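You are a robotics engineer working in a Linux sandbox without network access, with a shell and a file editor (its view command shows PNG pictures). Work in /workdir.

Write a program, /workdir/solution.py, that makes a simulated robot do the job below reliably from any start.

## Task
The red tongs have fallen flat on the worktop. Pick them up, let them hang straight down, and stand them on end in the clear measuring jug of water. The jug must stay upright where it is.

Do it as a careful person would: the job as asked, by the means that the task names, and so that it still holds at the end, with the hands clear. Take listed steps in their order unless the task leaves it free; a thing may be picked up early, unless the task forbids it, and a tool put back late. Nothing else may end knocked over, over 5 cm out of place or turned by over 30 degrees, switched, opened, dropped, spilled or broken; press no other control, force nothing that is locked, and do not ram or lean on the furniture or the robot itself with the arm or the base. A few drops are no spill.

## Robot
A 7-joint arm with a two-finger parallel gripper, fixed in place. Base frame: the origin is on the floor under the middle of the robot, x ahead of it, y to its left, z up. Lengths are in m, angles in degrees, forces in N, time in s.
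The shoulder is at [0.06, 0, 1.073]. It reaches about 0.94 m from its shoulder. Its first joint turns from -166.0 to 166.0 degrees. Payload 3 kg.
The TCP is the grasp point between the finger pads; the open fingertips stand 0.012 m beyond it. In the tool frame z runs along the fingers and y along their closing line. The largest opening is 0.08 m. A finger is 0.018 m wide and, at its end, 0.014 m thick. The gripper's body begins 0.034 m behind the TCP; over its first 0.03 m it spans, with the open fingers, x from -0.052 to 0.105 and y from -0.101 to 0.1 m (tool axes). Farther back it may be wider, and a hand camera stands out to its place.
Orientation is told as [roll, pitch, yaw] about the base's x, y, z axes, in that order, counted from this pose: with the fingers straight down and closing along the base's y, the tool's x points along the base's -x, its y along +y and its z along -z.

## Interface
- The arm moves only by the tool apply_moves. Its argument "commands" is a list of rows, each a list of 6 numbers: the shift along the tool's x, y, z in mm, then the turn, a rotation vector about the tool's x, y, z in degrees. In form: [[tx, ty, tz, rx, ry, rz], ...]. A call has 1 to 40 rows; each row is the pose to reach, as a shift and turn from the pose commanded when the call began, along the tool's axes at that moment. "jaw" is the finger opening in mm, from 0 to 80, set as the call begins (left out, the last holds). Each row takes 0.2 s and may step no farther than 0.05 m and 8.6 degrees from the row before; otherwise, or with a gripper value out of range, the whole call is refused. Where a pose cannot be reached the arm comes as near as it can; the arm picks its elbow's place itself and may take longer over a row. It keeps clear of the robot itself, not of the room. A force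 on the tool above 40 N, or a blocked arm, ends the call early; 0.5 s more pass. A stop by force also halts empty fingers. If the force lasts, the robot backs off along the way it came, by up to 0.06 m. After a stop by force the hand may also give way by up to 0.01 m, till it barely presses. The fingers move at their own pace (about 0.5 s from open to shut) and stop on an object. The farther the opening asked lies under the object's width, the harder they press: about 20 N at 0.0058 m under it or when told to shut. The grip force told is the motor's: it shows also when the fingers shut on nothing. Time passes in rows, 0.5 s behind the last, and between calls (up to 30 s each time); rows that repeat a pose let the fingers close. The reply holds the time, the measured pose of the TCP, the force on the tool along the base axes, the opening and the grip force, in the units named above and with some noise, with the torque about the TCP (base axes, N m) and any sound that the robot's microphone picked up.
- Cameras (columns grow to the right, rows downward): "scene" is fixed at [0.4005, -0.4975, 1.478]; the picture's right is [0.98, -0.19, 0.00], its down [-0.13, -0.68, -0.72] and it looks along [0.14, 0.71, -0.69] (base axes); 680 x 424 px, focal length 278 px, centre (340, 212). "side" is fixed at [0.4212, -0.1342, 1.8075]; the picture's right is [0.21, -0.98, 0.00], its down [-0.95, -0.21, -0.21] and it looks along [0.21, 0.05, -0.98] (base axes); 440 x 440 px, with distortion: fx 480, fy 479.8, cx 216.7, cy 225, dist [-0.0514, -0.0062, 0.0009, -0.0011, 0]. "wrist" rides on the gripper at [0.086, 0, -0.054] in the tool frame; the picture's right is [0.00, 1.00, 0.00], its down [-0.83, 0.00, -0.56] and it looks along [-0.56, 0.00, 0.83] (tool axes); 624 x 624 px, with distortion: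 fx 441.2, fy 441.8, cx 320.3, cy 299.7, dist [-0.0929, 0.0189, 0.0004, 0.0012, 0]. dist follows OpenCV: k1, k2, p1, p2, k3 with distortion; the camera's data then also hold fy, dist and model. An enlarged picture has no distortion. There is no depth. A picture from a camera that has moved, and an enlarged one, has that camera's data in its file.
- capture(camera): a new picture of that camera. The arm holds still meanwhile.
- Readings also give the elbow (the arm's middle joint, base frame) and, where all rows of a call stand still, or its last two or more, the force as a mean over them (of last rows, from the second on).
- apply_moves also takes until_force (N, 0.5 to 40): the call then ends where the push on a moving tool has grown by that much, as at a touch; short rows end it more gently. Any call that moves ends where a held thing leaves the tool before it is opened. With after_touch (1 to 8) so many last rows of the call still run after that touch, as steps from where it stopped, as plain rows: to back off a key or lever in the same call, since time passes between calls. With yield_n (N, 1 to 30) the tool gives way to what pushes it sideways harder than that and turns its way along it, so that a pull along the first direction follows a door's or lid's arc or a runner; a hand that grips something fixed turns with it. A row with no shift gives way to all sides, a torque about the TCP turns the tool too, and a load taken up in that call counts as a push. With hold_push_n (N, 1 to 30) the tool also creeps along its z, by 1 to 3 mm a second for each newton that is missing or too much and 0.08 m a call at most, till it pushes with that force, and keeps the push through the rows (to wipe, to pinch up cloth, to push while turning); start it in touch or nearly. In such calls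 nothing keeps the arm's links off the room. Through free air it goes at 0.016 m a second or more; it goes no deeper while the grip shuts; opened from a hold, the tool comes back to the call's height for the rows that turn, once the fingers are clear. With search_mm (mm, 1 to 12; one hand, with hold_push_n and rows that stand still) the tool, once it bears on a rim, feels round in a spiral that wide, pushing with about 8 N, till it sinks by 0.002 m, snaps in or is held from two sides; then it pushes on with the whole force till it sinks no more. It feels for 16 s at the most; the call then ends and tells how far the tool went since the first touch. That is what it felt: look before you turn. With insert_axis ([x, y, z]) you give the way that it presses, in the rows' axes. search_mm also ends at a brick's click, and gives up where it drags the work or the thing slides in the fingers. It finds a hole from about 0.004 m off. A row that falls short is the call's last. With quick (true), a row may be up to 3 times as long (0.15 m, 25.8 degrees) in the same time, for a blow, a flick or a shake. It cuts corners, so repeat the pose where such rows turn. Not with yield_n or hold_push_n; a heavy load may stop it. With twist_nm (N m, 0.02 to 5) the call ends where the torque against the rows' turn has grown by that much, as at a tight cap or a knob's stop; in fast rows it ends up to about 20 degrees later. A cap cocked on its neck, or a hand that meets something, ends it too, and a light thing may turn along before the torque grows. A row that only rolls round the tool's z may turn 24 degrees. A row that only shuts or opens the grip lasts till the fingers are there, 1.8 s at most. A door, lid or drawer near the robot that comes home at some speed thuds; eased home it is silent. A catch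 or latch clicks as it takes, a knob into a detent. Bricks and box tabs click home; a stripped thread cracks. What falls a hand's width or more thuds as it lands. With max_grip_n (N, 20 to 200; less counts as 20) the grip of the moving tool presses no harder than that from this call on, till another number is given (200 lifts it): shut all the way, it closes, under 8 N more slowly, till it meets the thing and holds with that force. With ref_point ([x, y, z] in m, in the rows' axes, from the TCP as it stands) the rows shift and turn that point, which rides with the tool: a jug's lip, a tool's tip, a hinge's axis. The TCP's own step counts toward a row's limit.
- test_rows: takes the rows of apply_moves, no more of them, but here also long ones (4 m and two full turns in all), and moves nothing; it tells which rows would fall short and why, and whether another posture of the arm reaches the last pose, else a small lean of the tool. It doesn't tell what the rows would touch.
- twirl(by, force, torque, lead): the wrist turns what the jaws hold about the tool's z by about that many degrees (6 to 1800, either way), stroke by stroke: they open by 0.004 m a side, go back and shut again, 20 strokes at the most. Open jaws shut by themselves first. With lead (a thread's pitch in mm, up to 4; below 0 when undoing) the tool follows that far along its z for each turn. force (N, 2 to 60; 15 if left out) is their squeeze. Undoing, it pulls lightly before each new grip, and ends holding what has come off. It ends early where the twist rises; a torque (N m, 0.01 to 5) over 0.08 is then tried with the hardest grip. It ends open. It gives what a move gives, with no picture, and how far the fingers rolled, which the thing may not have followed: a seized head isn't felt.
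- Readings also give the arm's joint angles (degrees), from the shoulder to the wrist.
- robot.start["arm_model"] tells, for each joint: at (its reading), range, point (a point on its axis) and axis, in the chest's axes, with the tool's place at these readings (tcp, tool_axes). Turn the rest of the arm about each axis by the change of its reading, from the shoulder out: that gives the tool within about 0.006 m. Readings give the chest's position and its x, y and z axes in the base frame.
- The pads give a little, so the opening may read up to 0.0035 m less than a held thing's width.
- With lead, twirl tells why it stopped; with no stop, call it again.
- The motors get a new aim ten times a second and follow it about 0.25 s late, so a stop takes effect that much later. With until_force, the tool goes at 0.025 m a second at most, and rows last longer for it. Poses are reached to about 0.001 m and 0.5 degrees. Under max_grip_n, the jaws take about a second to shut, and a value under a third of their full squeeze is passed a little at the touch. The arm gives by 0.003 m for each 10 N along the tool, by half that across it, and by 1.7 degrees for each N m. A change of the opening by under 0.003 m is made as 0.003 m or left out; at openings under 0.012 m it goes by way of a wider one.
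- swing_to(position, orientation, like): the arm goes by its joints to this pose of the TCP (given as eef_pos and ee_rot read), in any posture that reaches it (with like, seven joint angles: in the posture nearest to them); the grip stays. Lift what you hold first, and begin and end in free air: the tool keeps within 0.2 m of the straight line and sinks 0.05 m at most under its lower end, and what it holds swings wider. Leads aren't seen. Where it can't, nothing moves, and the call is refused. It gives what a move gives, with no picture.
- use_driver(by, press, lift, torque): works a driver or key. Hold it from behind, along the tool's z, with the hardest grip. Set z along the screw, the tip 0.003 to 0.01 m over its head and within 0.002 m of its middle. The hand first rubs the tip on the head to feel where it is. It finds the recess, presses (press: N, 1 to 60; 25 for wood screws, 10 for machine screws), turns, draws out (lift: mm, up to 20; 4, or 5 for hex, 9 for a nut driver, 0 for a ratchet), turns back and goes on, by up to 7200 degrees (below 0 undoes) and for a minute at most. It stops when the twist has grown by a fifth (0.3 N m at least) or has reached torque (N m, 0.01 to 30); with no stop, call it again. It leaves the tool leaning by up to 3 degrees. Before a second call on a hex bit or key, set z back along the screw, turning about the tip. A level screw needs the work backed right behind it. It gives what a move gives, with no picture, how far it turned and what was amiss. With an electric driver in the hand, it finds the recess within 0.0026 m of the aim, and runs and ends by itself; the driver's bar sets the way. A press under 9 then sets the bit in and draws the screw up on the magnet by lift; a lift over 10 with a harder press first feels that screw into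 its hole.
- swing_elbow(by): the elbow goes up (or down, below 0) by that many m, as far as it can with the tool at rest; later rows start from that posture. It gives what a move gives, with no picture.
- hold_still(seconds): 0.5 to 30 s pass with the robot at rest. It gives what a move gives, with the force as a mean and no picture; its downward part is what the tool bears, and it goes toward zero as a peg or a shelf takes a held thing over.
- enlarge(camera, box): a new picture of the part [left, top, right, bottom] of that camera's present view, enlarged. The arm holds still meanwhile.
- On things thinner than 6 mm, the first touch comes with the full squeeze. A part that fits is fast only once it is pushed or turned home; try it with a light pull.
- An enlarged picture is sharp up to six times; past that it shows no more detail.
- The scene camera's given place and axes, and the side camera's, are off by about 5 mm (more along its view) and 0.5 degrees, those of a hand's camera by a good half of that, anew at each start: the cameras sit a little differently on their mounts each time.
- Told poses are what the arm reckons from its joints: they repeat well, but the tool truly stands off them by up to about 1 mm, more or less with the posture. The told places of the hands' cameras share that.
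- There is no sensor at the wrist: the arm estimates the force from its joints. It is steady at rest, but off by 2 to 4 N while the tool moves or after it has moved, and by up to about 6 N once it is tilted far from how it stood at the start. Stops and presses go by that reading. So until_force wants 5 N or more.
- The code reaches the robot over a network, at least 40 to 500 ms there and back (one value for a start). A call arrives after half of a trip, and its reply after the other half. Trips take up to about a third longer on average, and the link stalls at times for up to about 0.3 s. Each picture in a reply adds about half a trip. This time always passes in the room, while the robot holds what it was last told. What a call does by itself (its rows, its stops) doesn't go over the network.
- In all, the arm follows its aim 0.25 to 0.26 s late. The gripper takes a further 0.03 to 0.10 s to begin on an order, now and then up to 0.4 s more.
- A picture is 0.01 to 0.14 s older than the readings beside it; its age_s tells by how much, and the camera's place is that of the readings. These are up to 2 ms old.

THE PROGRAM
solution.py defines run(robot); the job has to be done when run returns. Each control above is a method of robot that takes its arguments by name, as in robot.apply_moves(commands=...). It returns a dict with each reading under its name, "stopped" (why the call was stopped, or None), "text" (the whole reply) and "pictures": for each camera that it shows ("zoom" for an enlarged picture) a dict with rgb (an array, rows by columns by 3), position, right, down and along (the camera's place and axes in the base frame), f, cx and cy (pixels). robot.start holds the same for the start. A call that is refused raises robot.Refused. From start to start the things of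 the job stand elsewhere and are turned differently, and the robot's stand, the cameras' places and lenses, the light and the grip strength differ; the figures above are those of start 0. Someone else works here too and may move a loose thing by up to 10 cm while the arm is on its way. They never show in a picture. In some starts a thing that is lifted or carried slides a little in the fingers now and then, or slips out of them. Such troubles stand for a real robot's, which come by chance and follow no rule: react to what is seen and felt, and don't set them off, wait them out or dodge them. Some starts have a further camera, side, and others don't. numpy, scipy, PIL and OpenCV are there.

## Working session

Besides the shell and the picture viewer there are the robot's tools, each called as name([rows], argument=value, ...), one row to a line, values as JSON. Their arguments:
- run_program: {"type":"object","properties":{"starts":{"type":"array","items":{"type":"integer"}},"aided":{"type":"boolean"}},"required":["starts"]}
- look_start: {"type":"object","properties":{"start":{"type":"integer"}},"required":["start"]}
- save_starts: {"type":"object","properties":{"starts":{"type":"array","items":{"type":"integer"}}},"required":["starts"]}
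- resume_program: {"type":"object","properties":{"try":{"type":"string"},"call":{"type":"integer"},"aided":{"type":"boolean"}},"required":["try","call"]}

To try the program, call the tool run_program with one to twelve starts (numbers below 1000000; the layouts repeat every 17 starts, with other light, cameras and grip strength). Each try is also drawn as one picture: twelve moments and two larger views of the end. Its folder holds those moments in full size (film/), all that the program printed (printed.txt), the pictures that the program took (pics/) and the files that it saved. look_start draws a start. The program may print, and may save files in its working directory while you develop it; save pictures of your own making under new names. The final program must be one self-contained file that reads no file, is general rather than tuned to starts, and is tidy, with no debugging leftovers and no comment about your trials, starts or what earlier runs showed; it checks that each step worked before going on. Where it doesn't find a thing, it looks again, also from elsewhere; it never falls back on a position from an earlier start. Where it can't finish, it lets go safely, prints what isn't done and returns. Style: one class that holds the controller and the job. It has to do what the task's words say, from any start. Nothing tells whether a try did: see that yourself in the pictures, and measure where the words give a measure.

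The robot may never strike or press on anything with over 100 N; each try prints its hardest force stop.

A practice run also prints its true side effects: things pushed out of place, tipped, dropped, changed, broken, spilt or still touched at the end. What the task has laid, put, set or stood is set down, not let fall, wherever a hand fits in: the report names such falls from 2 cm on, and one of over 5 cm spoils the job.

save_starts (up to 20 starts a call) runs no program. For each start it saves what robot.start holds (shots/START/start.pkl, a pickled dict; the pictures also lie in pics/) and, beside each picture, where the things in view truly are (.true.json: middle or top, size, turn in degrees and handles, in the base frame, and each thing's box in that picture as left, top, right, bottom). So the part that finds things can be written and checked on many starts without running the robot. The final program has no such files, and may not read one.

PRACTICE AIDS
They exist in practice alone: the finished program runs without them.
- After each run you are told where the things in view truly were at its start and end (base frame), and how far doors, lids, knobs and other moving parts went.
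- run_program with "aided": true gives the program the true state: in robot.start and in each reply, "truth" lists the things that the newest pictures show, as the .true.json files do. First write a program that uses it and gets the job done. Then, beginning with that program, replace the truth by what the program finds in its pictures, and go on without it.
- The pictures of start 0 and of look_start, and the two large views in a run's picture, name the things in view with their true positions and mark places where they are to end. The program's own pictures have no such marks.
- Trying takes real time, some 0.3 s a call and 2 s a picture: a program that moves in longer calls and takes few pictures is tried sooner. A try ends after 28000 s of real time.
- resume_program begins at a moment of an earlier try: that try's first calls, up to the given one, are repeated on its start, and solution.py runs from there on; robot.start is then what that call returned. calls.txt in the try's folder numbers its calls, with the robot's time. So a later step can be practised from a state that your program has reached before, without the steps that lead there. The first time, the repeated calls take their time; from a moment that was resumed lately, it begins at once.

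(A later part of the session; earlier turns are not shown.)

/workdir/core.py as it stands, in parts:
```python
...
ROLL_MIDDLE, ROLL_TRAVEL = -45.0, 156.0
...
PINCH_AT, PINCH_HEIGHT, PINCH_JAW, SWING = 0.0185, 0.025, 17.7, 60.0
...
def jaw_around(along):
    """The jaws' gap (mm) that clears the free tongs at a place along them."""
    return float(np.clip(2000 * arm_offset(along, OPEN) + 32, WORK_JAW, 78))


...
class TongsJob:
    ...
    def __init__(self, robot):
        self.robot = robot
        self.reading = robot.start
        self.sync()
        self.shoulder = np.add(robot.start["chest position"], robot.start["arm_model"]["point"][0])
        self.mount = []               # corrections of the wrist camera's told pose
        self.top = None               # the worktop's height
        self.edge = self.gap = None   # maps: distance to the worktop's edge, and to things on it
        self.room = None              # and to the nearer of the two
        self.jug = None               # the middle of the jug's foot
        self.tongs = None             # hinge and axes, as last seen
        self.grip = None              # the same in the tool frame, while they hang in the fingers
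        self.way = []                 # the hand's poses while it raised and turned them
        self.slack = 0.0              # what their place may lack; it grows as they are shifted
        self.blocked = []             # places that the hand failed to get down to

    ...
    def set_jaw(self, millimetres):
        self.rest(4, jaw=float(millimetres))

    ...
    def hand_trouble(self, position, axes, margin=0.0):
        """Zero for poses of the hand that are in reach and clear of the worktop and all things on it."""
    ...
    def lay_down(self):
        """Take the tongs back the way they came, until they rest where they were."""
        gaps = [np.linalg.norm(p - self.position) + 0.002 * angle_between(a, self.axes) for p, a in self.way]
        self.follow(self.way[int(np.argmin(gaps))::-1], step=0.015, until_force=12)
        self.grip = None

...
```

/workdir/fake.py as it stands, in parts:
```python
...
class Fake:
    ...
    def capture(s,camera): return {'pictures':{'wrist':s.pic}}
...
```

```bash
cd /workdir && sed -n 760,1071p core.py
```

```text
        for along, flip in product(GRASP_PLACES, (0, 180)):
            grasps = []
            for roll, pitch in product(rolls, range(-36, 37, 12)):
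                attitude = turn("yx", (pitch, roll)) @ hand(flip)
                if (HAND_POINTS @ attitude[2]).min() > headroom:
                    trouble = self.hand_trouble(*self.grasp_pose(along, attitude), 0.005)
                    cost = 25 * trouble + 0.003 * np.hypot(roll, pitch) + 30 * (along - 0.08) ** 2
                    grasps.append((cost, along, attitude))
            yield min(grasps, key=lambda grasp: grasp[0])

    def plan_shift(self):
        """The best way to lay the tongs in a good place: (along, attitude, the TCP's end, spin, lift)."""
        hinge, axes = self.tongs
        spin, hinges, place_cost = self.good_places()
        change, plans = self.laying(spin), []
        for (grasp_cost, along, attitude), lift in product(self.good_grasps(), (LOW_LIFT, HIGH_LIFT)):
            start, tool = self.grasp_pose(along, attitude)
            ends = hinges + change @ (start - hinge) + 0.002 * UP
            ends[:, 2] = np.maximum(ends[:, 2], self.top + HAND_ROOM - (HAND_POINTS @ (change[0] @ tool)[2]).min())
            roll = self.posture(start, tool)[1] - spin + wrap(self.azimuth(ends) - self.azimuth(start))
            cost = (place_cost + grasp_cost + 4 * lift + 25 * self.hand_trouble(ends, change @ tool, 0.005)
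                    + 0.1 * np.maximum(0, abs(roll - ROLL_MIDDLE) - ROLL_TRAVEL))
            carried = np.r_[(place(TONGS_POINTS, hinge, axes) - start) @ tool, HAND_POINTS]
            for pose in self.shift_path(start, tool, ends, spin, lift):
                points = place(carried, *pose)
                exposed = np.maximum(0, 0.08 - self.on_map(self.edge, points[..., 2, :]))
                grazing = SWEEP_MARGIN - self.on_map(self.gap, points[..., :len(TONGS_POINTS), :]).min(-1)
                cost += (20 * self.crowding(points, 0.01) + 10 * self.strain(*pose)
                         + 0.5 * exposed + (20 if lift == LOW_LIFT else 1.5) * np.maximum(0, grazing))
            i = cost.argmin()
            plans.append((cost[i], along, attitude, ends[i], spin[i], lift))
        return min(plans, key=lambda plan: plan[0])[1:]

    def plan_way(self):
        """Poses that take the held tongs to a place beside the jug that is clear and far from the edge."""
        pivot = (self.position + self.tips()) / 2
        dx, dy, bow = np.mgrid[-0.36:0.37:0.02, -0.36:0.37:0.02, -0.12:0.13:0.04].reshape(3, -1)
        shifts = (self.jug - pivot) * (1, 1, 0) + np.c_[dx, dy, 0 * dx]
        bows = bow[:, None] * heading(self.azimuth(pivot + shifts / 2))
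        roll = self.posture(self.position, self.axes)[1]
        spin = roll + 165 + wrap(self.azimuth(pivot + shifts) - self.azimuth(self.position))
        stations = place(np.array([(x, 0, 0) for x in (0.14, 0.2, LENGTH)]), *self.grip)
        cost, paths = 0.3 * abs(bow), []
        for t in np.linspace(0, 1, 17)[1:]:
            spun = turn("z", (t * spin,))
            position = pivot + t * shifts + np.sin(np.pi * t) * bows + spun @ (self.position - pivot)
            axes = spun @ self.axes
            points = place(stations, position, axes)
            beyond_hinge = np.minimum(self.on_map(self.edge, position + 0.16 * axes[:, :, 0]), 0.12)
            room = np.minimum(self.on_map(self.room, points).min(-1), 0.08)
            cost += 10 * self.strain(position, axes) + 3 * self.crowding(points, 0.02) - 0.3 * room - beyond_hinge
            paths.append((position, axes))
        plumb = position * (1, 1, 0) + self.top * UP
        cost += (30 * self.crowding(plumb[:, None], 0.04) + level_distance(plumb, self.jug)
                 - 3 * np.minimum(self.on_map(self.edge, plumb), 0.22) - np.minimum(self.on_map(self.gap, plumb), 0.1))
        best = cost.argmin()
        return [(position[best], axes[best]) for position, axes in paths]

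    def hanging(self, tips, lean=0.0):
        """The hand's pose that has the held tongs hang to a point, leaning toward the robot by lean."""
        axes = turn("yz", (90 + lean, self.azimuth(tips) + 180))
        tool = axes @ self.grip[1].T
        return tips - LENGTH * axes[:, 0] - tool @ self.grip[0], tool

    def hanging_in_reach(self, tips, least=0.0):
        """The same with the least lean that the reach allows; in the jug, clear of its rim."""
        depth = max(0.0, self.top + JUG_RIM - tips[2]) if level_distance(tips, self.jug) < RIM_RADIUS else 0.0
        for lean in np.arange(least, 40):
            inward = min(FINAL_OFFSET * least / FINAL_LEAN, RIM_RADIUS - 0.016 - depth * np.tan(np.radians(lean)))
            pose = self.hanging(tips - inward * heading(self.azimuth(tips)), lean)
            if self.posture(*pose)[0] < MAX_SPAN + 0.004:
                break
        return pose

    def held(self):
        """Hinge and axes of the held tongs."""
        return self.position + self.axes @ self.grip[0], self.axes @ self.grip[1]

    def tips(self):
        hinge, axes = self.held()
        return hinge + LENGTH * axes[:, 0]

    def carry_level(self):
        return max(self.tips()[2], self.top + CARRY_HEIGHT)

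    def in_jug(self):
        """True if both arms go down inside the rim to the jug's floor."""
        arms = place(on_arms((0.12, LENGTH)), *self.tongs)
        return level_distance(arms, self.jug).max() < RIM_RADIUS + 0.009 and arms[:, 2].min() < self.top + 0.03

    # ------------------------------------------------------------------- steps

    def reach_down(self, grasp, jaw=WORK_JAW):
        """Bring the open fingers around lying tongs, looking again on the way; grasp() gives the pose."""
        position, axes = grasp()
        self.set_jaw(jaw)
        self.travel(np.r_[position[:2], self.top + 0.32], axes)
        for height, tolerance in ((0.16, 0.014), (0.055, 0.008), (0.0, 0.007)):
            position, axes = grasp()
            path = self.vertical(position, axes, self.position[2], position[2] + height)
            guard = {"until_force": 9} if height < 0.1 else {}
            arrived = self.follow(path, **guard)
            if not (arrived and self.tongs_stayed(tolerance)):
                if not arrived or height == 0:
                    self.blocked.append(position)
                return False
        return self.go(*grasp(), until_force=9)

    def shift_tongs(self):
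        """Lay the tongs flat where there is room and reach to raise them."""
        along, attitude, end, spin, lift = self.plan_shift()
        if not self.reach_down(lambda: self.grasp_pose(along, attitude), jaw_around(along)):
            return
        self.set_jaw(0)
        self.rest()
        start, tool, change = self.position, self.axes, self.laying(spin)
        self.way = [(start, tool)] + [self.drawn_in(*pose) for pose in self.shift_path(start, tool, end, spin, lift)]
        if self.holds() and self.follow(self.way[1:], step=0.02) and self.holds():
            self.go(end, step=0.005, until_force=8)
        if not self.holds():
            return
        if self.position[2] < end[2] + 0.012:
            self.tongs = end + change @ (self.tongs[0] - start), change @ self.tongs[1]
            self.slack = min(0.04, self.slack + 0.006)
        else:
            self.lay_down()
        self.set_jaw(jaw_around(along))

    def pinch(self):
        """Close the fingers lightly, so that the tongs can swing between them."""
        self.set_jaw(PINCH_JAW + 10)
        self.set_jaw(PINCH_JAW)
        return self.holds() and 1000 * self.reading["opening"] > PINCH_JAW - 1

    def grip_firmly(self):
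        """Shut the fingers on upright tongs. True if these are felt and seen in them."""
        self.set_jaw(0)
        self.rest()
        return self.measure_grip(self.look())

    def take_upright(self):
        """Pick up tongs that stand on their tips, from a side that is in reach and not too flat."""
        def grasp():
            hinge, axes = self.tongs
            tools = [axes * face @ turn("y", (-swing,)) @ FINGERS_DOWN for swing in (SWING, 75, 90, 45, 30)
                     for face in ((1, 1, 1), (1, -1, -1))]
            position = hinge + 0.016 * axes[:, 0]
            return position, min(tools, key=lambda tool: self.strain(position - 0.05 * tool[:, 2], tool, 0.005)
                                 + max(0.0, tool[2, 2] + 0.6))

        self.set_jaw(WORK_JAW)
        position, tool = grasp()
        self.travel(position - 0.14 * tool[:, 2], tool)
        for distance, tolerance in ((0.1, 0.015), (0.045, 0.008)):
            position, tool = grasp()
            if not (self.go(*self.drawn_in(position - distance * tool[:, 2], tool)) and self.tongs_stayed(tolerance)):
                return False
        self.way = [grasp()]
        return self.follow(self.way, step=0.012) and self.pinch() and self.lift_clear() and self.grip_firmly()

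    def lift_clear(self):
        """Lift upright tongs until they can hang clear of the rim; they lean in where the reach ends."""
        hinge, axes = self.tongs
        tips, path = hinge + LENGTH * axes[:, 0], []
        for lift in np.linspace(0, self.top + JUG_RIM + CARRY_HEIGHT + LENGTH - hinge[2], 10)[1:]:
            for lean in range(40):
                spun = leaning(self.azimuth(tips), lean)
                pose = tips + lift * UP + spun @ (self.position - tips), spun @ self.axes
                if self.posture(*pose)[0] < MAX_SPAN + 0.004:
                    break
            path.append(pose)
        self.way += path
        return self.follow(path, step=0.02) and self.holds()

    def raise_tongs(self):
        """Pinch the tongs by the hinge, raise them on their tips so that they swing down, and grip."""
        def grasp():
            yaw = bearing(self.tongs[1][:, 0])
            return self.swing_point(self.tongs[0], yaw, 0), hand(yaw)

        if not (self.reach_down(grasp) and self.pinch()):
            return False
        hinge, yaw = self.tongs[0], bearing(self.tongs[1][:, 0])
        self.way = [(self.swing_point(hinge, yaw, angle), self.axes) for angle in np.arange(0, SWING + 1, 4)]
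        return self.follow(self.way) and self.holds() and self.grip_firmly()

    def bring_near(self):
        """Take the slanting tongs to the jug's side, low over bare worktop, and turn their tips toward the robot."""
        axes = hand(bearing(-self.axes[:, 0]))
        tips = np.r_[self.tips()[:2], self.carry_level()]
        position = tips - axes @ self.axes.T @ (self.tips() - self.position)
        if not (self.go(*self.drawn_in(position, axes), step=0.015) and self.holds()):
            return False
        path = self.plan_way()
        self.way += path
        return self.follow(path, step=0.03) and self.measure_grip(self.look())

    def hang_straight(self):
        """Tilt the hand until the tongs are seen to hang straight down."""
        tips = np.r_[self.position[:2], self.carry_level()]
        for _ in range(4):
            self.go(*self.hanging_in_reach(tips), step=0.02)
            if not self.measure_grip(self.look()):
                return False
            if angle_between(self.hanging_in_reach(tips)[1], self.axes) < 3:
                return True
        return False

    def carry_to(self, point):
        """Lift the tips over the rim's height and take them across to a point."""
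        start, end = self.tips(), np.r_[point[:2], self.top + JUG_RIM + CARRY_HEIGHT]
        lifted = np.r_[start[:2], end[2]]
        tips = np.r_[np.linspace(start, lifted, int(abs(end[2] - start[2]) / 0.02) + 2)[1:],
                     np.linspace(lifted, end, int(level_distance(start, end) / 0.025) + 2)[1:]]
        return self.follow([self.hanging_in_reach(p) for p in tips], step=0.03) and self.holds()

    def over_jug(self, tolerance):
        """Look, and note how the tongs hang and where the jug is. True if their tips are over its middle."""
        view = self.look()
        if not self.measure_grip(view):
            return False
        point, score = self.spot_jug(view, self.jug, 0.16)
        if score < 0.48:
            return False
        self.jug = point
        return level_distance(self.tips(), point) < tolerance

    def lower_into_jug(self):
        """Lower the tips until they touch the jug's floor, checking the grip on the way."""
        floor, rim = self.top + JUG_FLOOR, self.top + JUG_RIM

        def pose(height):
            lean = np.interp(height, (floor + 0.02, floor + 0.06), (FINAL_LEAN, 0))
            return self.hanging_in_reach(np.r_[self.jug[:2], height], lean)

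        if not (self.follow([pose(rim + 0.025), pose(rim - 0.025)], step=0.01, until_force=8) and self.over_jug(0.025)):
            return False
        self.follow([pose(z) for z in np.linspace(rim - 0.03, floor + 0.02, 12)], until_force=8)
        for _ in range(3):
            if not (self.measure_grip(self.look()) and self.tips()[2] < floor + 0.04):
                return False
            self.follow([pose(floor - 0.002)], step=0.002, until_force=5)
            if self.tips()[2] < floor + 0.015:
                return self.holds()
        return False

    def stand_in_jug(self):
        """Take the gripped tongs into the jug. True when they rest on its floor, ready to be let go."""
        self.slack = 0.0
        if not (self.bring_near() and self.hang_straight()):
            return False
        origin = self.tips()
        for attempt in range(1, 9):
            if self.carry_to(self.jug) and self.over_jug(0.012) and self.lower_into_jug():
                return True
            if attempt % 2 == 0 and self.holds():
                self.carry_to(origin)
                self.over_jug(0)
            if not self.holds():
                break
        return False

    def let_go(self):
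        """Open in small steps, so that the tongs spread and settle on their tips between the fingers."""
        for jaw in np.arange(1000 * self.reading["opening"] + 5, 34, 3.5):
            self.set_jaw(jaw)

    def lay_down(self):
        """Take the tongs back the way they came, until they rest where they were."""
        gaps = [np.linalg.norm(p - self.position) + 0.002 * angle_between(a, self.axes) for p, a in self.way]
        self.follow(self.way[int(np.argmin(gaps))::-1], step=0.015, until_force=12)
        self.grip = None

    def next_step(self):
        """Do what the tongs' pose calls for, and clear the hand. Returns where to look for them then."""
        hinge, axes = self.tongs
        self.way = []
        upright, tilt = axes[2, 0] < -0.7, np.degrees(np.arccos(min(1.0, abs(axes[2, 2]))))
        if not upright and (tilt > 6 or self.swing_trouble(hinge, bearing(axes[:, 0])) > 0.002 + self.slack):
            self.shift_tongs()
        elif (self.take_upright() if upright else self.raise_tongs()) and self.stand_in_jug():
            self.let_go()
        elif self.holds() and self.way:
            self.lay_down()
        if self.way and self.reading["opening"] < 0.02 and not self.holds():
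            print("The tongs slipped out of the fingers; I look for them again.")
        near = self.middle(self.tongs if self.grip is None else self.held())
        self.back_off()
        return near

    def search(self):
        """Survey the worktop; if that fails, farther out, and then all around."""
        return self.survey(0.7) or self.survey(0.85) or self.survey(0.6, everywhere=True)

    def run(self):
        """Look, act and look again, until the tongs are seen to stand in the jug."""
        found, misses = self.search(), 0
        for _ in range(MAX_STEPS):
            if not found or self.in_jug() or misses == MAX_MISSES:
                break
            found = self.find_tongs(self.next_step()) or self.search()
            misses = 0 if self.way else misses + 1
        if not found:
            print("Not done: I can't see the tongs or the jug.")
        elif not self.in_jug():
            print("Not done: the tongs don't stand in the jug.")
        else:
            print("Done: the tongs stand in the jug.")


def run(robot):
    TongsJob(robot).run()
```

```bash
cd /workdir && cat debug.py | head -120; ls runs | tail -15; sed -n 1,200p runs/069_start335/log.txt | cut -c1-220 | head -120
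```

```text
# ---- development logging
import pickle, time, traceback
_log=open('log.txt','w'); _views=[]; _depth=[0]
def L(*a): _log.write('  '*_depth[0]+' '.join(str(x) for x in a)+'\n'); _log.flush()
def _f(x,n=3): return '['+' '.join(f'{v:.{n}f}' for v in np.ravel(x))+']'
class _Proxy:
    def __init__(s,r): s._r=r; s.start={'arm_model':{'point':[[0.06,0,0]]},'chest position':[0,0,1.073],**r.start}; s.Refused=r.Refused; s.truth={}; s.n=0; s.note(r.start)
    def note(s,r):
        for t in r.get('truth') or []:
            if 'centre' in t and t['name'] in('tongs','measuring jug'):
                o=s.truth.get(t['name'])
                if o and t['name']!='tongs' and np.linalg.norm(np.subtract(o['centre'],t['centre']))>0.0015: L('!!JUG moved',o['centre'],t['centre'],t['tilt'])
                s.truth[t['name']]=t
    def __getattr__(s,k):
        f=getattr(s._r,k)
        def g(**kw):
            s.n+=1
            try: r=f(**kw)
            except s.Refused as e: L('!!REFUSED',k,e); raise
            s.note(r)
            if r.get('stopped'): L('!!STOP',s.n,k,r['stopped'][:90],_f(r['eef_pos']),'F',_f(r['contact_force'],1),'o',r['opening'],kw.get('until_force'))
            return r
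        return g
def _state(j):
    r=j.reading; t=j.robot.truth.get('tongs')
    return f"#{j.robot.n} t{r['clock']:.0f} o{1000*r['opening']:.1f} g{r['grip_force']:.0f} p{_f(r['eef_pos'])} q{_f(np.array(r['joint angles'])[[2,3,4,6]],0)}"+(f" T{_f(t['centre'])} y{t['yaw']:.0f} tl{t['tilt']} z{t['foot_top_z'][0]}" if t else '')
def _pose(p): return 'None' if p is None else f"h{_f(p[0],4)} e1{_f(p[1][:,0],2)} e3z{p[1][2,2]:.2f} yaw{bearing(p[1][:,0]):.1f}"
def _wrap(name,extra=None):
    f=getattr(TongsJob,name)
    def g(j,*a,**k):
        _depth[0]+=1
        try: r=f(j,*a,**k)
        finally: _depth[0]-=1
        L(name,r if isinstance(r,(bool,np.bool_,type(None))) else '',extra(j,r) if extra else '',_state(j)); return r
    setattr(TongsJob,name,g)
def _grip(j,r):
    if j.grip is None: return ''
    h,A=j.grip; return f"a{np.degrees(np.arctan2(A[2,0],-A[0,0])):.1f} s{-1000*h@A[:,0]:.1f} off{-1000*h@A[:,2]:.1f} y{1000*h[1]:.1f} side{np.degrees(A[1,0]):.1f} tips{_f(j.tips())} tilt{np.degrees(np.arccos(min(1,-j.held()[1][2,0]))):.1f}"
_wrap('survey',lambda j,r:f"top{j.top} jug{j.jug}")
for n in('find_tongs','tongs_stayed'): _wrap(n,lambda j,r:_pose(j.tongs))
_wrap('measure_grip',_grip); _wrap('over_jug',lambda j,r:_f(j.jug))
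_wrap('plan_shift',lambda j,r:f"along{r[0]} edge{j.on_edge()} tz{r[1][2,2]:.2f} to{_f(r[2])} spin{r[3]:.0f} lift{r[4]}")
for n in('reach_down','shift_tongs','raise_tongs','bring_near','hang_straight','carry_to','lower_into_jug','stand_in_jug','let_go','back_off','topple','take_upright','lay_down','lift_clear'):
    if hasattr(TongsJob,n): _wrap(n)
_sjaw=TongsJob.set_jaw
def _sj2(j,mm):
    _sjaw(j,mm)
    if mm==PINCH_JAW: L('pinch',_state(j))
TongsJob.set_jaw=_sj2
_fit=fit_tongs
def fit_tongs(*a):
    r=_fit(*a); L(f'fit {r[3]:.2f} sp{r[2]:.1f} e1z{r[1][2,0]:.2f} e3z{r[1][2,2]:.2f}'); return r
_spot=TongsJob.spot_jug
def _sj(j,*a):
    r=_spot(j,*a)
    if r[1]>0.45 or a[2]<0.2: L('jug?',_f(r[0][:2]),round(float(r[1]),2))
    return r
TongsJob.spot_jug=_sj
_follow=TongsJob.follow
def _fo(j,poses,*a,**k):
    r=_follow(j,poses,*a,**k)
    if not r and not j.reading['stopped']: L('!!SHORT',_f(poses[-1][0]),_state(j),j.reading['joint angles'],[l for l in j.reading['text'].split('\n') if 'reach' in l])
    return r
TongsJob.follow=_fo
_look=TongsJob.look
def _lk(j):
    v=_look(j); _views.append(dict(n=j.robot.n,reading={k:j.reading[k] for k in('eef_pos','ee_rot','opening','grip_force')},mount=list(j.mount),top=j.top,jug=j.jug,truth=dict(j.robot.truth)))
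    pickle.dump(_views,open('views.pkl','wb')); return v
TongsJob.look=_lk
def run(robot):
    try: TongsJob(_Proxy(robot)).run()
    except Exception: L(traceback.format_exc()); raise
066_start306
067_start308
068_start309
069_start324
069_start325
069_start326
069_start327
069_start328
069_start329
069_start330
069_start331
069_start332
069_start333
069_start334
069_start335
SCEN side
  jug? [0.815 -0.201] 0.67
  jug? [0.814 -0.203] 0.61
  fit 0.99 sp6.2 e1z0.00 e3z1.00
  fit 0.96 sp6.2 e1z0.00 e3z1.00
  fit 0.96 sp6.2 e1z0.00 e3z1.00
    jug? [0.631 -0.039] 0.1
    jug? [0.815 -0.205] 0.64
    fit 0.97 sp6.2 e1z0.01 e3z1.00
  find_tongs True h[0.7347 0.0025 0.9153] e1[-0.46 0.89 0.01] e3z1.00 yaw117.2 #29 t47 o80.1 g0 p[0.609 0.010 1.288] q[-10 121 -6 -176] T[0.663 0.109 0.915] y117 tl0 z0.9
survey True top0.8999022249924298 jug[ 0.81505908 -0.20467121  0.89990222] #29 t47 o80.1 g0 p[0.609 0.010 1.288] q[-10 121 -6 -176] T[0.663 0.109 0.915] y117 tl0 z0.9
  plan_shift  along0.08 edgeFalse tz-1.00 to[0.725 0.090 0.918] spin-20 lift0.04 #29 t47 o80.1 g0 p[0.609 0.010 1.288] q[-10 121 -6 -176] T[0.663 0.109 0.915] y117 tl0 z0.9
      fit 0.97 sp6.2 e1z0.01 e3z1.00
    tongs_stayed True h[0.7345 0.0014 0.9154] e1[-0.45 0.89 0.01] e3z1.00 yaw117.1 #35 t60 o61.9 g0 p[0.698 0.074 1.077] q[0 92 -1 -110] T[0.663 0.109 0.915] y117 tl0 z0.9
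      fit 0.96 sp6.2 e1z0.01 e3z1.00
    tongs_stayed True h[0.7344 0.0016 0.9154] e1[-0.45 0.89 0.01] e3z1.00 yaw117.0 #38 t67 o61.9 g0 p[0.698 0.073 0.973] q[0 100 -1 -110] T[0.663 0.109 0.915] y117 tl0 z0.9
      fit 0.96 sp6.2 e1z0.01 e3z1.00
    tongs_stayed True h[0.7343 0.0015 0.9154] e1[-0.45 0.89 0.01] e3z1.00 yaw116.7 #41 t72 o61.9 g0 p[0.698 0.073 0.917] q[1 103 -1 -109] T[0.663 0.109 0.915] y117 tl0 z0.9
  reach_down True  #42 t74 o61.9 g0 p[0.698 0.073 0.917] q[1 103 -1 -109] T[0.663 0.109 0.915] y117 tl0 z0.9
shift_tongs None  #47 t85 o61.9 g0 p[0.725 0.090 0.918] q[-1 98 1 -90] T[0.706 0.136 0.915] y95 tl0 z0.9
back_off None  #48 t86 o61.9 g0 p[0.725 0.090 0.989] q[-1 96 0 -89] T[0.706 0.136 0.915] y95 tl0 z0.9
  jug? [0.815 -0.205] 0.58
  jug? [0.681 -0.095] 0.08
  fit 0.98 sp6.2 e1z0.02 e3z1.00
find_tongs True h[0.7327 0.0101 0.9133] e1[-0.09 1.00 0.02] e3z1.00 yaw95.1 #57 t100 o61.9 g0 p[0.617 0.205 1.288] q[-13 113 -5 -177] T[0.706 0.136 0.915] y95 tl0 z0.9
      fit 0.98 sp6.2 e1z0.01 e3z1.00
    tongs_stayed True h[0.7321 0.0100 0.9134] e1[-0.09 1.00 0.01] e3z1.00 yaw94.9 #63 t109 o56.0 g0 p[0.731 0.029 1.085] q[1 87 -0 -92] T[0.706 0.136 0.915] y95 tl0 z0.9
      fit 0.95 sp6.2 e1z0.01 e3z1.00
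    tongs_stayed True h[0.7322 0.0103 0.9134] e1[-0.09 1.00 0.01] e3z1.00 yaw94.9 #66 t116 o56.0 g0 p[0.730 0.028 0.980] q[2 96 -1 -92] T[0.706 0.136 0.915] y95 tl0 z0.9
      fit 0.95 sp6.2 e1z0.01 e3z1.00
    tongs_stayed True h[0.7319 0.0108 0.9134] e1[-0.08 1.00 0.01] e3z1.00 yaw94.8 #69 t121 o56.0 g0 p[0.730 0.028 0.925] q[2 98 -1 -92] T[0.706 0.136 0.915] y95 tl0 z0.9
  reach_down True  #70 t122 o56.0 g0 p[0.730 0.029 0.925] q[2 98 -1 -92] T[0.706 0.136 0.915] y95 tl0 z0.9
  pinch #72 t126 o21.3 g11 p[0.730 0.029 0.925] q[2 98 -1 -92] T[0.707 0.136 0.915] y94 tl0 z0.9
    fit 0.97 sp1.1 e1z-0.87 e3z0.48
    fit 0.96 sp1.2 e1z-0.87 e3z0.50
  measure_grip True a60.1 s11.8 off-2.0 y0.4 side-0.7 tips[0.713 0.268 0.909] tilt29.9 #77 t134 o16.8 g21 p[0.720 0.143 1.123] q[6 81 -2 -81] T[0.713 0.203 1.025] y84 tl60 z0.9
raise_tongs True  #77 t134 o16.8 g21 p[0.720 0.143 1.123] q[6 81 -2 -81] T[0.713 0.203 1.025] y84 tl60 z0.9
      fit 0.97 sp0.9 e1z-0.89 e3z0.46
      fit 0.95 sp0.9 e1z-0.89 e3z0.46
    measure_grip True a62.5 s10.7 off-2.2 y0.6 side-0.4 tips[0.663 -0.009 0.924] tilt27.5 #81 t141 o16.4 g20 p[0.775 -0.044 1.144] q[10 61 -6 -164] T[0.720 -0.029 1.043] y152 tl62 z0.916
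  bring_near True  #81 t141 o16.4 g20 p[0.775 -0.044 1.144] q[10 61 -6 -164] T[0.720 -0.029 1.043] y152 tl62 z0.916
      fit 0.97 sp1.0 e1z-1.00 e3z-0.00
      fit 0.96 sp0.9 e1z-1.00 e3z-0.00
    measure_grip True a62.8 s11.7 off-2.2 y0.8 side-0.4 tips[0.776 -0.045 0.931] tilt0.3 #84 t144 o16.4 g21 p[0.777 -0.044 1.179] q[12 94 -7 -172] T[0.774 -0.047 1.063] y85 tl90 z0.927
  hang_straight True  #84 t144 o16.4 g21 p[0.777 -0.044 1.179] q[12 94 -7 -172] T[0.774 -0.047 1.063] y85 tl90 z0.927
  DROP side #85 t147 o16.4 g21 p[0.770 -0.149 1.137] q[14 93 29 -199] T[0.770 -0.105 1.029] y86 tl88 z0.9
  measure_grip False a62.8 s11.7 off-2.2 y0.8 side-0.4 tips[0.752 -0.060 0.952] tilt25.0 #90 t153 o0.0 g17 p[0.746 -0.165 1.178] q[13 93 30 -199] T[0.694 -0.191 0.915] y76 tl180 z0.9
stand_in_jug False  #90 t153 o0.0 g17 p[0.746 -0.165 1.178] q[13 93 30 -199] T[0.694 -0.191 0.915] y76 tl180 z0.9
back_off None  #91 t155 o0.0 g17 p[0.712 -0.187 1.234] q[12 91 30 -200] T[0.694 -0.191 0.915] y76 tl180 z0.9
  jug? [0.815 -0.203] 0.73
  jug? [0.813 -0.203] 0.6
  fit 0.97 sp6.2 e1z0.01 e3z1.00
find_tongs True h[0.6505 -0.3111 0.9139] e1[0.23 0.97 0.01] e3z1.00 yaw76.4 #99 t164 o56.3 g0 p[0.678 -0.009 1.288] q[19 108 4 -183] T[0.694 -0.191 0.915] y76 tl180 z0.9
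  plan_shift  along0.003 edgeFalse tz-0.81 to[0.731 0.029 0.922] spin10 lift0.185 #99 t164 o56.3 g0 p[0.678 -0.009 1.288] q[19 108 4 -183] T[0.694 -0.191 0.915] y76 tl180 z0.9
      fit 0.96 sp6.2 e1z0.01 e3z1.00
    tongs_stayed True h[0.6492 -0.3110 0.9139] e1[0.23 0.97 0.01] e3z1.00 yaw76.5 #105 t181 o56.3 g0 p[0.652 -0.309 1.079] q[33 81 19 67] T[0.694 -0.191 0.915] y76 tl180 z0.9
      fit 0.96 sp6.2 e1z0.01 e3z1.00
    tongs_stayed True h[0.6492 -0.3112 0.9139] e1[0.23 0.97 0.01] e3z1.00 yaw76.5 #108 t188 o56.3 g0 p[0.651 -0.308 0.975] q[32 88 18 62] T[0.694 -0.191 0.915] y76 tl180 z0.9
      fit 0.96 sp6.2 e1z0.01 e3z1.00
    tongs_stayed True h[0.6497 -0.3111 0.9139] e1[0.23 0.97 0.01] e3z1.00 yaw76.6 #111 t192 o56.3 g0 p[0.652 -0.309 0.919] q[30 89 17 60] T[0.694 -0.191 0.915] y76 tl180 z0.9
  reach_down True  #112 t194 o56.3 g0 p[0.652 -0.309 0.919] q[30 89 17 60] T[0.694 -0.191 0.915] y76 tl180 z0.9
  !!STOP 115 apply_moves stopped in row 7: the held thing left the tool; the commanded pose is now the measured one [0.640 -0.300 1.021] F [0.5 1.6 -1.6] o 0.0 None
shift_tongs None  #115 t199 o0.0 g17 p[0.640 -0.300 1.021] q[33 90 20 63] T[0.685 -0.194 0.915] y75 tl180 z0.9
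back_off None  #116 t201 o0.0 g17 p[0.627 -0.340 1.077] q[32 80 19 64] T[0.685 -0.194 0.915] y75 tl180 z0.9
  jug? [0.815 -0.203] 0.67
  jug? [0.813 -0.203] 0.64
  fit 0.98 sp6.2 e1z0.01 e3z1.00
find_tongs True h[0.6387 -0.3131 0.9129] e1[0.26 0.97 0.01] e3z1.00 yaw75.0 #125 t217 o56.3 g0 p[0.620 -0.084 1.288] q[-8 118 -4 -177] T[0.685 -0.194 0.915] y75 tl180 z0.9
  plan_shift  along0.003 edgeFalse tz-0.91 to[0.720 0.006 0.923] spin20 lift0.185 #125 t217 o56.3 g0 p[0.620 -0.084 1.288] q[-8 118 -4 -177] T[0.685 -0.194 0.915] y75 tl180 z0.9
      fit 0.96 sp6.2 e1z0.01 e3z1.00
    tongs_stayed True h[0.6368 -0.3128 0.9130] e1[0.26 0.97 0.01] e3z1.00 yaw74.8 #131 t234 o56.3 g0 p[0.640 -0.310 1.079] q[32 82 8 74] T[0.685 -0.194 0.915] y75 tl180 z0.9
      fit 0.97 sp6.2 e1z0.01 e3z1.00
    tongs_stayed True h[0.6369 -0.3132 0.9130] e1[0.26 0.97 0.01] e3z1.00 yaw74.8 #134 t241 o56.3 g0 p[0.638 -0.310 0.974] q[29 90 8 71] T[0.685 -0.194 0.915] y75 tl180 z0.9
      fit 0.96 sp6.2 e1z0.01 e3z1.00
    tongs_stayed True h[0.6367 -0.3134 0.9130] e1[0.26 0.96 0.01] e3z1.00 yaw74.8 #137 t246 o56.3 g0 p[0.638 -0.310 0.919] q[29 92 6 70] T[0.685 -0.194 0.915] y75 tl180 z0.9
  reach_down True  #138 t248 o56.3 g0 p[0.638 -0.310 0.919] q[29 92 6 70] T[0.685 -0.194 0.915] y75 tl180 z0.9
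  !!STOP 143 apply_moves stopped in row 3: the force on the tool changed by as much as was asked; the commanded pos [0.720 0.004 1.105] F [1.7 1.3 -0.2] o 0.0171 8
    !!STOP 145 apply_moves stopped in row 19: the force on the tool changed by as much as was asked; the commanded po [0.636 -0.307 0.921] F [-1.2 1.1 1.3] o 0.0168 12
  lay_down None  #145 t283 o16.8 g23 p[0.636 -0.307 0.921] q[29 93 7 70] T[0.680 -0.182 0.915] y77 tl178 z0.899
shift_tongs None  #146 t285 o55.6 g0 p[0.636 -0.307 0.921] q[29 93 6 70] T[0.680 -0.182 0.915] y77 tl180 z0.9
back_off None  #147 t287 o55.6 g0 p[0.631 -0.337 0.985] q[28 87 7 70] T[0.680 -0.182 0.915] y77 tl180 z0.9
  jug? [0.815 -0.203] 0.61
  jug? [0.815 -0.203] 0.63
  fit 0.98 sp6.2 e1z0.01 e3z1.00
find_tongs True h[0.6380 -0.3029 0.9139] e1[0.22 0.97 0.01] e3z1.00 yaw77.2 #155 t302 o55.6 g0 p[0.613 -0.088 1.287] q[-8 119 -4 -177] T[0.680 -0.182 0.915] y77 tl180 z0.9
  plan_shift  along0.003 edgeFalse tz-0.81 to[0.739 0.017 0.922] spin10 lift0.185 #155 t302 o55.6 g0 p[0.613 -0.088 1.287] q[-8 119 -4 -177] T[0.680 -0.182 0.915] y77 tl180 z0.9
      fit 0.95 sp6.2 e1z0.01 e3z1.00
    tongs_stayed True h[0.6361 -0.3025 0.9140] e1[0.22 0.97 0.01] e3z1.00 yaw77.0 #161 t319 o55.6 g0 p[0.638 -0.300 1.079] q[34 80 16 71] T[0.680 -0.182 0.915] y77 tl180 z0.9
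      fit 0.96 sp6.2 e1z0.01 e3z1.00
    tongs_stayed True h[0.6360 -0.3028 0.9140] e1[0.23 0.97 0.01] e3z1.00 yaw77.0 #164 t326 o55.6 g0 p[0.637 -0.299 0.975] q[32 88 15 66] T[0.680 -0.182 0.915] y77 tl180 z0.9
      fit 0.96 sp6.2 e1z0.01 e3z1.00
    tongs_stayed True h[0.6362 -0.3029 0.9140] e1[0.23 0.97 0.01] e3z1.00 yaw76.9 #167 t331 o55.6 g0 p[0.636 -0.299 0.920] q[31 90 14 64] T[0.680 -0.182 0.915] y77 tl180 z0.9
  reach_down True  #168 t332 o55.6 g0 p[0.636 -0.299 0.920] q[31 90 14 64] T[0.680 -0.182 0.915] y77 tl180 z0.9
  !!STOP 173 apply_moves stopped in row 3: the force on the tool changed by as much as was asked; the commanded pos [0.740 0.015 1.106] F [-1.1 1.0 -1.5] o 0.0171 8
  lay_down None  #175 t368 o17.1 g23 p[0.636 -0.300 0.924] q[30 90 15 64] T[0.681 -0.175 0.915] y77 tl178 z0.899
shift_tongs None  #176 t370 o56.0 g0 p[0.636 -0.300 0.924] q[30 90 15 64] T[0.680 -0.175 0.915] y77 tl180 z0.9
back_off None  #177 t372 o56.0 g0 p[0.630 -0.341 0.978] q[29 81 14 64] T[0.680 -0.175 0.915] y77 tl180 z0.9
  jug? [0.815 -0.203] 0.57
  jug? [0.815 -0.203] 0.63
  fit 0.98 sp6.2 e1z0.01 e3z1.00
find_tongs True h[0.6374 -0.2951 0.9144] e1[0.23 0.97 0.01] e3z1.00 yaw76.7 #185 t388 o56.0 g0 p[0.606 -0.078 1.288] q[1 120 0 -180] T[0.680 -0.175 0.915] y77 tl180 z0.9
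  plan_shift  along0.003 edgeFalse tz-0.81 to[0.718 0.025 0.922] spin10 lift0.185 #185 t388 o56.0 g0 p[0.606 -0.078 1.288] q[1 120 0 -180] T[0.680 -0.175 0.915] y77 tl180 z0.9
      fit 0.96 sp6.2 e1z0.01 e3z1.00
    tongs_stayed True h[0.6357 -0.2947 0.9145] e1[0.23 0.97 0.01] e3z1.00 yaw76.6 #191 t405 o56.0 g0 p[0.638 -0.292 1.079] q[34 81 17 71] T[0.680 -0.175 0.915] y77 tl180 z0.9
      fit 0.96 sp6.2 e1z0.01 e3z1.00
    tongs_stayed True h[0.6359 -0.2948 0.9145] e1[0.23 0.97 0.01] e3z1.00 yaw76.6 #194 t411 o56.0 g0 p[0.635 -0.292 0.974] q[33 90 16 66] T[0.680 -0.175 0.915] y77 tl180 z0.9
      fit 0.96 sp6.2 e1z0.01 e3z1.00
    tongs_stayed True h[0.6358 -0.2947 0.9145] e1[0.23 0.97 0.01] e3z1.00 yaw76.5 #197 t416 o56.0 g0 p[0.636 -0.292 0.918] q[31 91 15 64] T[0.680 -0.175 0.915] y77 tl180 z0.9
  reach_down True  #198 t418 o56.0 g0 p[0.636 -0.292 0.918] q[31 91 15 64] T[0.680 -0.175 0.915] y77 tl180 z0.9
  !!STOP 203 apply_moves stopped in row 3: the force on the tool changed by as much as was asked; the commanded pos [0.719 0.024 1.104] F [1.0 0.5 -0.3] o 0.0175 8
  lay_down None  #205 t453 o17.5 g22 p[0.636 -0.292 0.921] q[31 91 15 64] T[0.677 -0.169 0.916] y78 tl178 z0.899
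shift_tongs None  #206 t455 o56.3 g0 p[0.636 -0.292 0.921] q[31 91 15 64] T[0.678 -0.169 0.915] y78 tl180 z0.9
back_off None  #207 t457 o56.3 g0 p[0.629 -0.333 0.977] q[30 83 14 65] T[0.678 -0.169 0.915] y78 tl180 z0.9
  jug? [0.815 -0.203] 0.63
  jug? [0.813 -0.203] 0.62
  fit 0.98 sp6.2 e1z0.01 e3z1.00
find_tongs True h[0.6368 -0.2908 0.9139] e1[0.21 0.98 0.01] e3z1.00 yaw77.8 #215 t472 o56.3 g0 p[0.605 -0.070 1.288] q[0 121 -0 -180] T[0.678 -0.169 0.915] y78 tl180 z0.9
  plan_shift  along0.003 edgeFalse tz-0.81 to[0.738 0.030 0.922] spin10 lift0.185 #215 t472 o56.3 g0 p[0.605 -0.070 1.288] q[0 121 -0 -180] T[0.678 -0.169 0.915] y78 tl180 z0.9
      fit 0.95 sp6.2 e1z0.01 e3z1.00
    tongs_stayed True h[0.6351 -0.2906 0.9140] e1[0.21 0.98 0.01] e3z1.00 yaw77.6 #221 t490 o56.3 g0 p[0.638 -0.287 1.080] q[35 81 16 71] T[0.678 -0.169 0.915] y78 tl180 z0.9
```

```bash
cd /workdir && cp solution.py sol_keep.py && cat > solution.py <<'E'
import numpy as np
def run(robot):
    print(robot.start['eef_pos'], robot.start['ee_rot'])
    r=robot.capture(camera='scene')
    print([t for t in r.get('truth',[]) if t['name']=='tongs'])
    r=robot.capture(camera='wrist')
    print([t for t in r.get('truth',[]) if t['name']=='tongs'])
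E
sed -n 138,147p runs/069_start335/calls.txt
```

```text
138 247.7 s apply_moves
139 249.5 s apply_moves
140 250.7 s apply_moves
141 254.9 s apply_moves
142 259.1 s apply_moves
143 260.5 s apply_moves
144 271.9 s apply_moves
145 283.2 s apply_moves
146 285.1 s apply_moves
147 286.6 s apply_moves
```

resume_program(try="069_start335", call=142, aided=true)

```text
start 335: the program ran to its end; ended at 260 s after 2 calls; force stops 0; side effects: tongs is still touched; tongs/arm is still touched; picture: runs/070_start335/film.png
truly, at the start (base frame, m): tongs middle [0.663, 0.109, 0.915], turned 117.0 degrees; measuring jug middle [0.802, -0.211, 0.972], turned -141.0 degrees
truly, at the end (base frame, m): tongs middle [0.723, 0.093, 1.014], turned 97.0 degrees; measuring jug middle [0.802, -0.212, 0.972], turned -141.0 degrees; pepper bowl middle [0.987, 0.142, 0.937], turned -90.0 degrees; stock cube middle [0.979, 0.206, 0.923], turned -90.0 degrees; oil bowl middle [1.067, 0.106, 0.937], turned -90.0 degrees; paprika bowl middle [1.046, 0.207, 0.937], turned -90.0 degrees; red pepper half middle [0.996, 0.265, 0.934], turned -87.0 degrees
truly, parts that move: kitchen scale tare button slides from 0 (shut) to 2 (open) mm: -0 at the start, -0 to -0 on the way, -0 at the end; right middle cupboard door turns from 0 (shut) to 108 (open) degrees: 0 at the start, 0 to 0 on the way, 0 at the end; top pan unit pan drawer slides from 0 (shut) to 475 (open) mm: 0 at the start, 0 to 0 on the way, 0 at the end; dial turns from 0 (shut) to 355 (open) degrees: 0 at the start, 0 to 0 on the way, 0 at the end; middle pan unit pan drawer slides from 0 (shut) to 475 (open) mm: 0 at the start, 0 to 0 on the way, 0 at the end
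[0.7189, 0.0068, 1.1078] [0.0, 24.2, -85.2]
[{'name': 'tongs', 'centre': [0.724, 0.093, 1.014], 'size': [0.269, 0.045, 0.03], 'yaw': 97.0, 'tilt': 129, 'foot_top_z': [0.9, 1.128], 'handles': [[0.712, 0.072, 1.039]]}]
[{'name': 'tongs', 'centre': [0.724, 0.093, 1.014], 'size': [0.269, 0.045, 0.03], 'yaw': 97.0, 'tilt': 129, 'foot_top_z': [0.9, 1.128], 'handles': [[0.711, 0.072, 1.039]]}]
```

```bash
cd /workdir && python - <<'E'
s=open('core.py').read()
old="""            cost = (place_cost + grasp_cost + 4 * lift + 25 * self.hand_trouble(ends, change @ tool, 0.005)
                    + 0.1 * np.maximum(0, abs(roll - ROLL_MIDDLE) - ROLL_TRAVEL))
"""
new="""            drooping = 10 * lift if along < PINCH_AT else 0
            cost = (place_cost + grasp_cost + 4 * lift + drooping + 25 * self.hand_trouble(ends, change @ tool, 0.005)
                    + 0.1 * np.maximum(0, abs(roll - ROLL_MIDDLE) - ROLL_TRAVEL))
"""
assert old in s
s=s.replace(old,new)
old="""        else:
            self.lay_down()
        self.set_jaw(jaw_around(along))
"""
new="""        else:
            self.blocked.append(start)
            self.lay_down()
        self.set_jaw(jaw_around(along))
"""
assert old in s
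s=s.replace(old,new)
s=s.replace("# places that the hand failed to get down to","# places where a grasp has failed")
open('core.py','w').write(s)
E
awk 'length>120' core.py; cat core.py debug.py > solution.py
```

```text
(no output)
```

resume_program(try="069_start335", call=91, aided=true)

```text
start 335: the program ran to its end; ended at 467 s after 163 calls; force stops 0; side effects: none; picture: runs/071_start335/film.png
truly, at the start (base frame, m): tongs middle [0.663, 0.109, 0.915], turned 117.0 degrees; measuring jug middle [0.802, -0.211, 0.972], turned -141.0 degrees
truly, at the end (base frame, m): tongs middle [0.808, -0.185, 1.039], turned 61.0 degrees; measuring jug middle [0.802, -0.212, 0.972], turned -141.0 degrees
truly, parts that move: kitchen scale tare button slides from 0 (shut) to 2 (open) mm: -0 at the start, -0 to -0 on the way, -0 at the end; right middle cupboard door turns from 0 (shut) to 108 (open) degrees: 0 at the start, 0 to 0 on the way, 0 at the end; top pan unit pan drawer slides from 0 (shut) to 475 (open) mm: 0 at the start, 0 to 0 on the way, 0 at the end; dial turns from 0 (shut) to 355 (open) degrees: 0 at the start, 0 to 0 on the way, 0 at the end; middle pan unit pan drawer slides from 0 (shut) to 475 (open) mm: 0 at the start, 0 to 0 on the way, 0 at the end
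The tongs slipped out of the fingers; I look for them again.
Done: the tongs stand in the jug.
```

```bash
cd /workdir && grep -v -E '^\s+(fit|jug\?|tongs_stayed)' runs/071_start335/log.txt | cut -c1-220 | head -70
```

```text
  find_tongs True h[0.6512 -0.3114 0.9144] e1[0.23 0.97 0.01] e3z1.00 yaw76.5 #31 t208 o80.1 g0 p[0.569 -0.254 1.288] q[-15 118 -7 -175] T[0.694 -0.191 0.915] y76 tl180 z0.9
survey True top0.8993469356641521 jug[ 0.8149571  -0.2021392   0.89934694] #31 t208 o80.1 g0 p[0.569 -0.254 1.288] q[-15 118 -7 -175] T[0.694 -0.191 0.915] y76 tl180 z0.9
  plan_shift  along0.02 edgeFalse tz-0.81 to[0.730 0.046 0.921] spin20 lift0.185 #31 t208 o80.1 g0 p[0.569 -0.254 1.288] q[-15 118 -7 -175] T[0.694 -0.191 0.915] y76 tl180 z0.9
  reach_down True  #44 t239 o56.0 g0 p[0.654 -0.293 0.919] q[31 87 14 66] T[0.694 -0.191 0.915] y76 tl180 z0.9
  !!STOP 47 apply_moves stopped in row 6: the held thing left the tool; the commanded pose is now the measured one [0.641 -0.284 0.998] F [0.9 2.3 -0.8] o 0.0 None
shift_tongs None  #47 t244 o0.0 g18 p[0.641 -0.284 0.998] q[34 90 16 68] T[0.678 -0.185 0.915] y76 tl180 z0.9
back_off None  #48 t246 o0.0 g18 p[0.633 -0.324 1.054] q[33 79 15 69] T[0.678 -0.185 0.915] y76 tl180 z0.9
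find_tongs True h[0.6340 -0.3059 0.9128] e1[0.24 0.97 0.02] e3z1.00 yaw76.1 #57 t262 o56.3 g0 p[0.620 -0.083 1.288] q[-6 118 -3 -178] T[0.678 -0.185 0.915] y76 tl180 z0.9
  plan_shift  along0.02 edgeFalse tz-0.89 to[0.716 0.031 0.926] spin10 lift0.185 #57 t262 o56.3 g0 p[0.620 -0.083 1.288] q[-6 118 -3 -178] T[0.678 -0.185 0.915] y76 tl180 z0.9
  reach_down True  #70 t292 o56.3 g0 p[0.637 -0.286 0.923] q[12 105 27 52] T[0.678 -0.185 0.915] y76 tl180 z0.9
shift_tongs None  #77 t314 o56.0 g0 p[0.716 0.032 0.926] q[25 112 24 71] T[0.780 0.122 0.915] y68 tl180 z0.9
back_off None  #78 t316 o56.0 g0 p[0.701 0.004 0.988] q[25 113 26 69] T[0.780 0.122 0.915] y68 tl180 z0.9
find_tongs True h[0.7189 0.0102 0.9155] e1[0.38 0.93 -0.00] e3z1.00 yaw67.7 #86 t331 o56.0 g0 p[0.619 0.204 1.288] q[-6 113 -2 -179] T[0.780 0.122 0.915] y68 tl180 z0.9
  plan_shift  along0.08 edgeFalse tz-1.00 to[0.743 0.101 0.917] spin20 lift0.04 #86 t331 o56.0 g0 p[0.619 0.204 1.288] q[-6 113 -2 -179] T[0.780 0.122 0.915] y68 tl180 z0.9
  reach_down True  #99 t358 o61.9 g0 p[0.748 0.082 0.916] q[-0 90 1 -61] T[0.780 0.122 0.915] y68 tl180 z0.9
shift_tongs None  #104 t370 o62.3 g0 p[0.742 0.100 0.917] q[3 93 -2 -77] T[0.758 0.150 0.915] y89 tl180 z0.9
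back_off None  #105 t372 o62.3 g0 p[0.742 0.100 0.986] q[4 90 -2 -77] T[0.758 0.150 0.915] y89 tl180 z0.9
find_tongs True h[0.7423 0.0226 0.9159] e1[0.01 1.00 0.01] e3z1.00 yaw89.2 #113 t384 o62.3 g0 p[0.639 0.218 1.289] q[-4 108 -1 -179] T[0.758 0.150 0.915] y89 tl180 z0.9
  reach_down True  #126 t406 o56.3 g0 p[0.742 0.040 0.924] q[1 95 -0 -86] T[0.758 0.150 0.915] y89 tl180 z0.9
  pinch #128 t410 o21.3 g9 p[0.742 0.040 0.924] q[0 95 0 -86] T[0.758 0.150 0.915] y89 tl180 z0.9
  measure_grip True a59.8 s10.0 off-3.5 y-1.1 side0.1 tips[0.746 0.282 0.908] tilt30.2 #133 t418 o16.8 g20 p[0.744 0.153 1.122] q[4 72 -2 -76] T[0.749 0.216 1.024] y98 tl121 z0.9
raise_tongs True  #133 t418 o16.8 g20 p[0.744 0.153 1.122] q[4 72 -2 -76] T[0.749 0.216 1.024] y98 tl121 z0.9
    measure_grip True a60.1 s10.2 off-3.7 y-0.6 side0.0 tips[0.655 -0.005 0.929] tilt29.9 #137 t425 o16.4 g20 p[0.777 -0.043 1.143] q[11 61 -6 -164] T[0.719 -0.021 1.044] y172 tl120 z0.919
  bring_near True  #137 t425 o16.4 g20 p[0.777 -0.043 1.143] q[11 61 -6 -164] T[0.719 -0.021 1.044] y172 tl120 z0.919
    measure_grip True a60.8 s11.0 off-3.4 y-0.7 side-0.0 tips[0.780 -0.043 0.930] tilt0.7 #140 t429 o16.4 g20 p[0.779 -0.044 1.179] q[14 96 -3 -181] T[0.776 -0.039 1.062] y-88 tl90 z0.926
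  hang_straight True  #140 t429 o16.4 g20 p[0.779 -0.044 1.179] q[14 96 -3 -181] T[0.776 -0.039 1.062] y-88 tl90 z0.926
  carry_to True  #141 t433 o16.4 g20 p[0.805 -0.203 1.323] q[10 54 -4 -181] T[0.807 -0.199 1.206] y-76 tl88 z1.07
    measure_grip True a60.8 s10.6 off-3.5 y-0.7 side0.0 tips[0.815 -0.204 1.074] tilt3.0 #143 t434 o16.4 g21 p[0.805 -0.202 1.322] q[10 54 -4 -181] T[0.807 -0.198 1.206] y-76 tl88 z1.069
  over_jug True [0.813 -0.202 0.899] #143 t434 o16.4 g21 p[0.805 -0.202 1.322] q[10 54 -4 -181] T[0.807 -0.198 1.206] y-76 tl88 z1.069
      measure_grip True a60.9 s10.7 off-3.4 y-0.8 side0.1 tips[0.813 -0.202 1.019] tilt0.0 #146 t439 o16.4 g21 p[0.816 -0.204 1.268] q[10 60 -4 -181] T[0.813 -0.198 1.151] y-105 tl90 z1.015
    over_jug True [0.813 -0.202 0.899] #146 t439 o16.4 g21 p[0.816 -0.204 1.268] q[10 60 -4 -181] T[0.813 -0.198 1.151] y-105 tl90 z1.015
    measure_grip True a60.4 s11.0 off-3.4 y-0.8 side0.1 tips[0.799 -0.199 0.924] tilt0.5 #149 t446 o16.4 g20 p[0.800 -0.199 1.171] q[10 84 -3 -181] T[0.798 -0.194 1.055] y-96 tl89 z0.919
    !!STOP 150 apply_moves stopped in row 12: the force on the tool changed by as much as was asked; the commanded po [0.800 -0.200 1.156] F [1.9 1.4 1.9] o 0.0164 5
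  lower_into_jug True  #150 t450 o16.4 g20 p[0.800 -0.200 1.156] q[10 86 -4 -181] T[0.800 -0.195 1.040] y-91 tl89 z0.904
stand_in_jug True  #150 t450 o16.4 g20 p[0.800 -0.200 1.156] q[10 86 -4 -181] T[0.800 -0.195 1.040] y-91 tl89 z0.904
let_go None  #154 t456 o31.5 g0 p[0.800 -0.199 1.156] q[10 86 -4 -181] T[0.808 -0.185 1.039] y61 tl90 z0.904
back_off None  #156 t459 o55.6 g0 p[0.765 -0.191 1.217] q[11 89 -2 -182] T[0.808 -0.185 1.039] y61 tl90 z0.904
find_tongs True h[0.8045 -0.1993 1.1652] e1[0.00 0.00 -1.00] e3z0.00 yaw89.8 #163 t467 o55.6 g0 p[0.741 -0.072 1.288] q[15 95 -1 -179] T[0.808 -0.185 1.039] y61 tl90 z0.904
```

```bash
cd /workdir && cp core.py core_v7.py && cp core.py solution.py && python -m pyflakes solution.py 2>&1 | head; python -c "import ast;ast.parse(open('solution.py').read())"
```

```text
python3.13: No module named pyflakes
```

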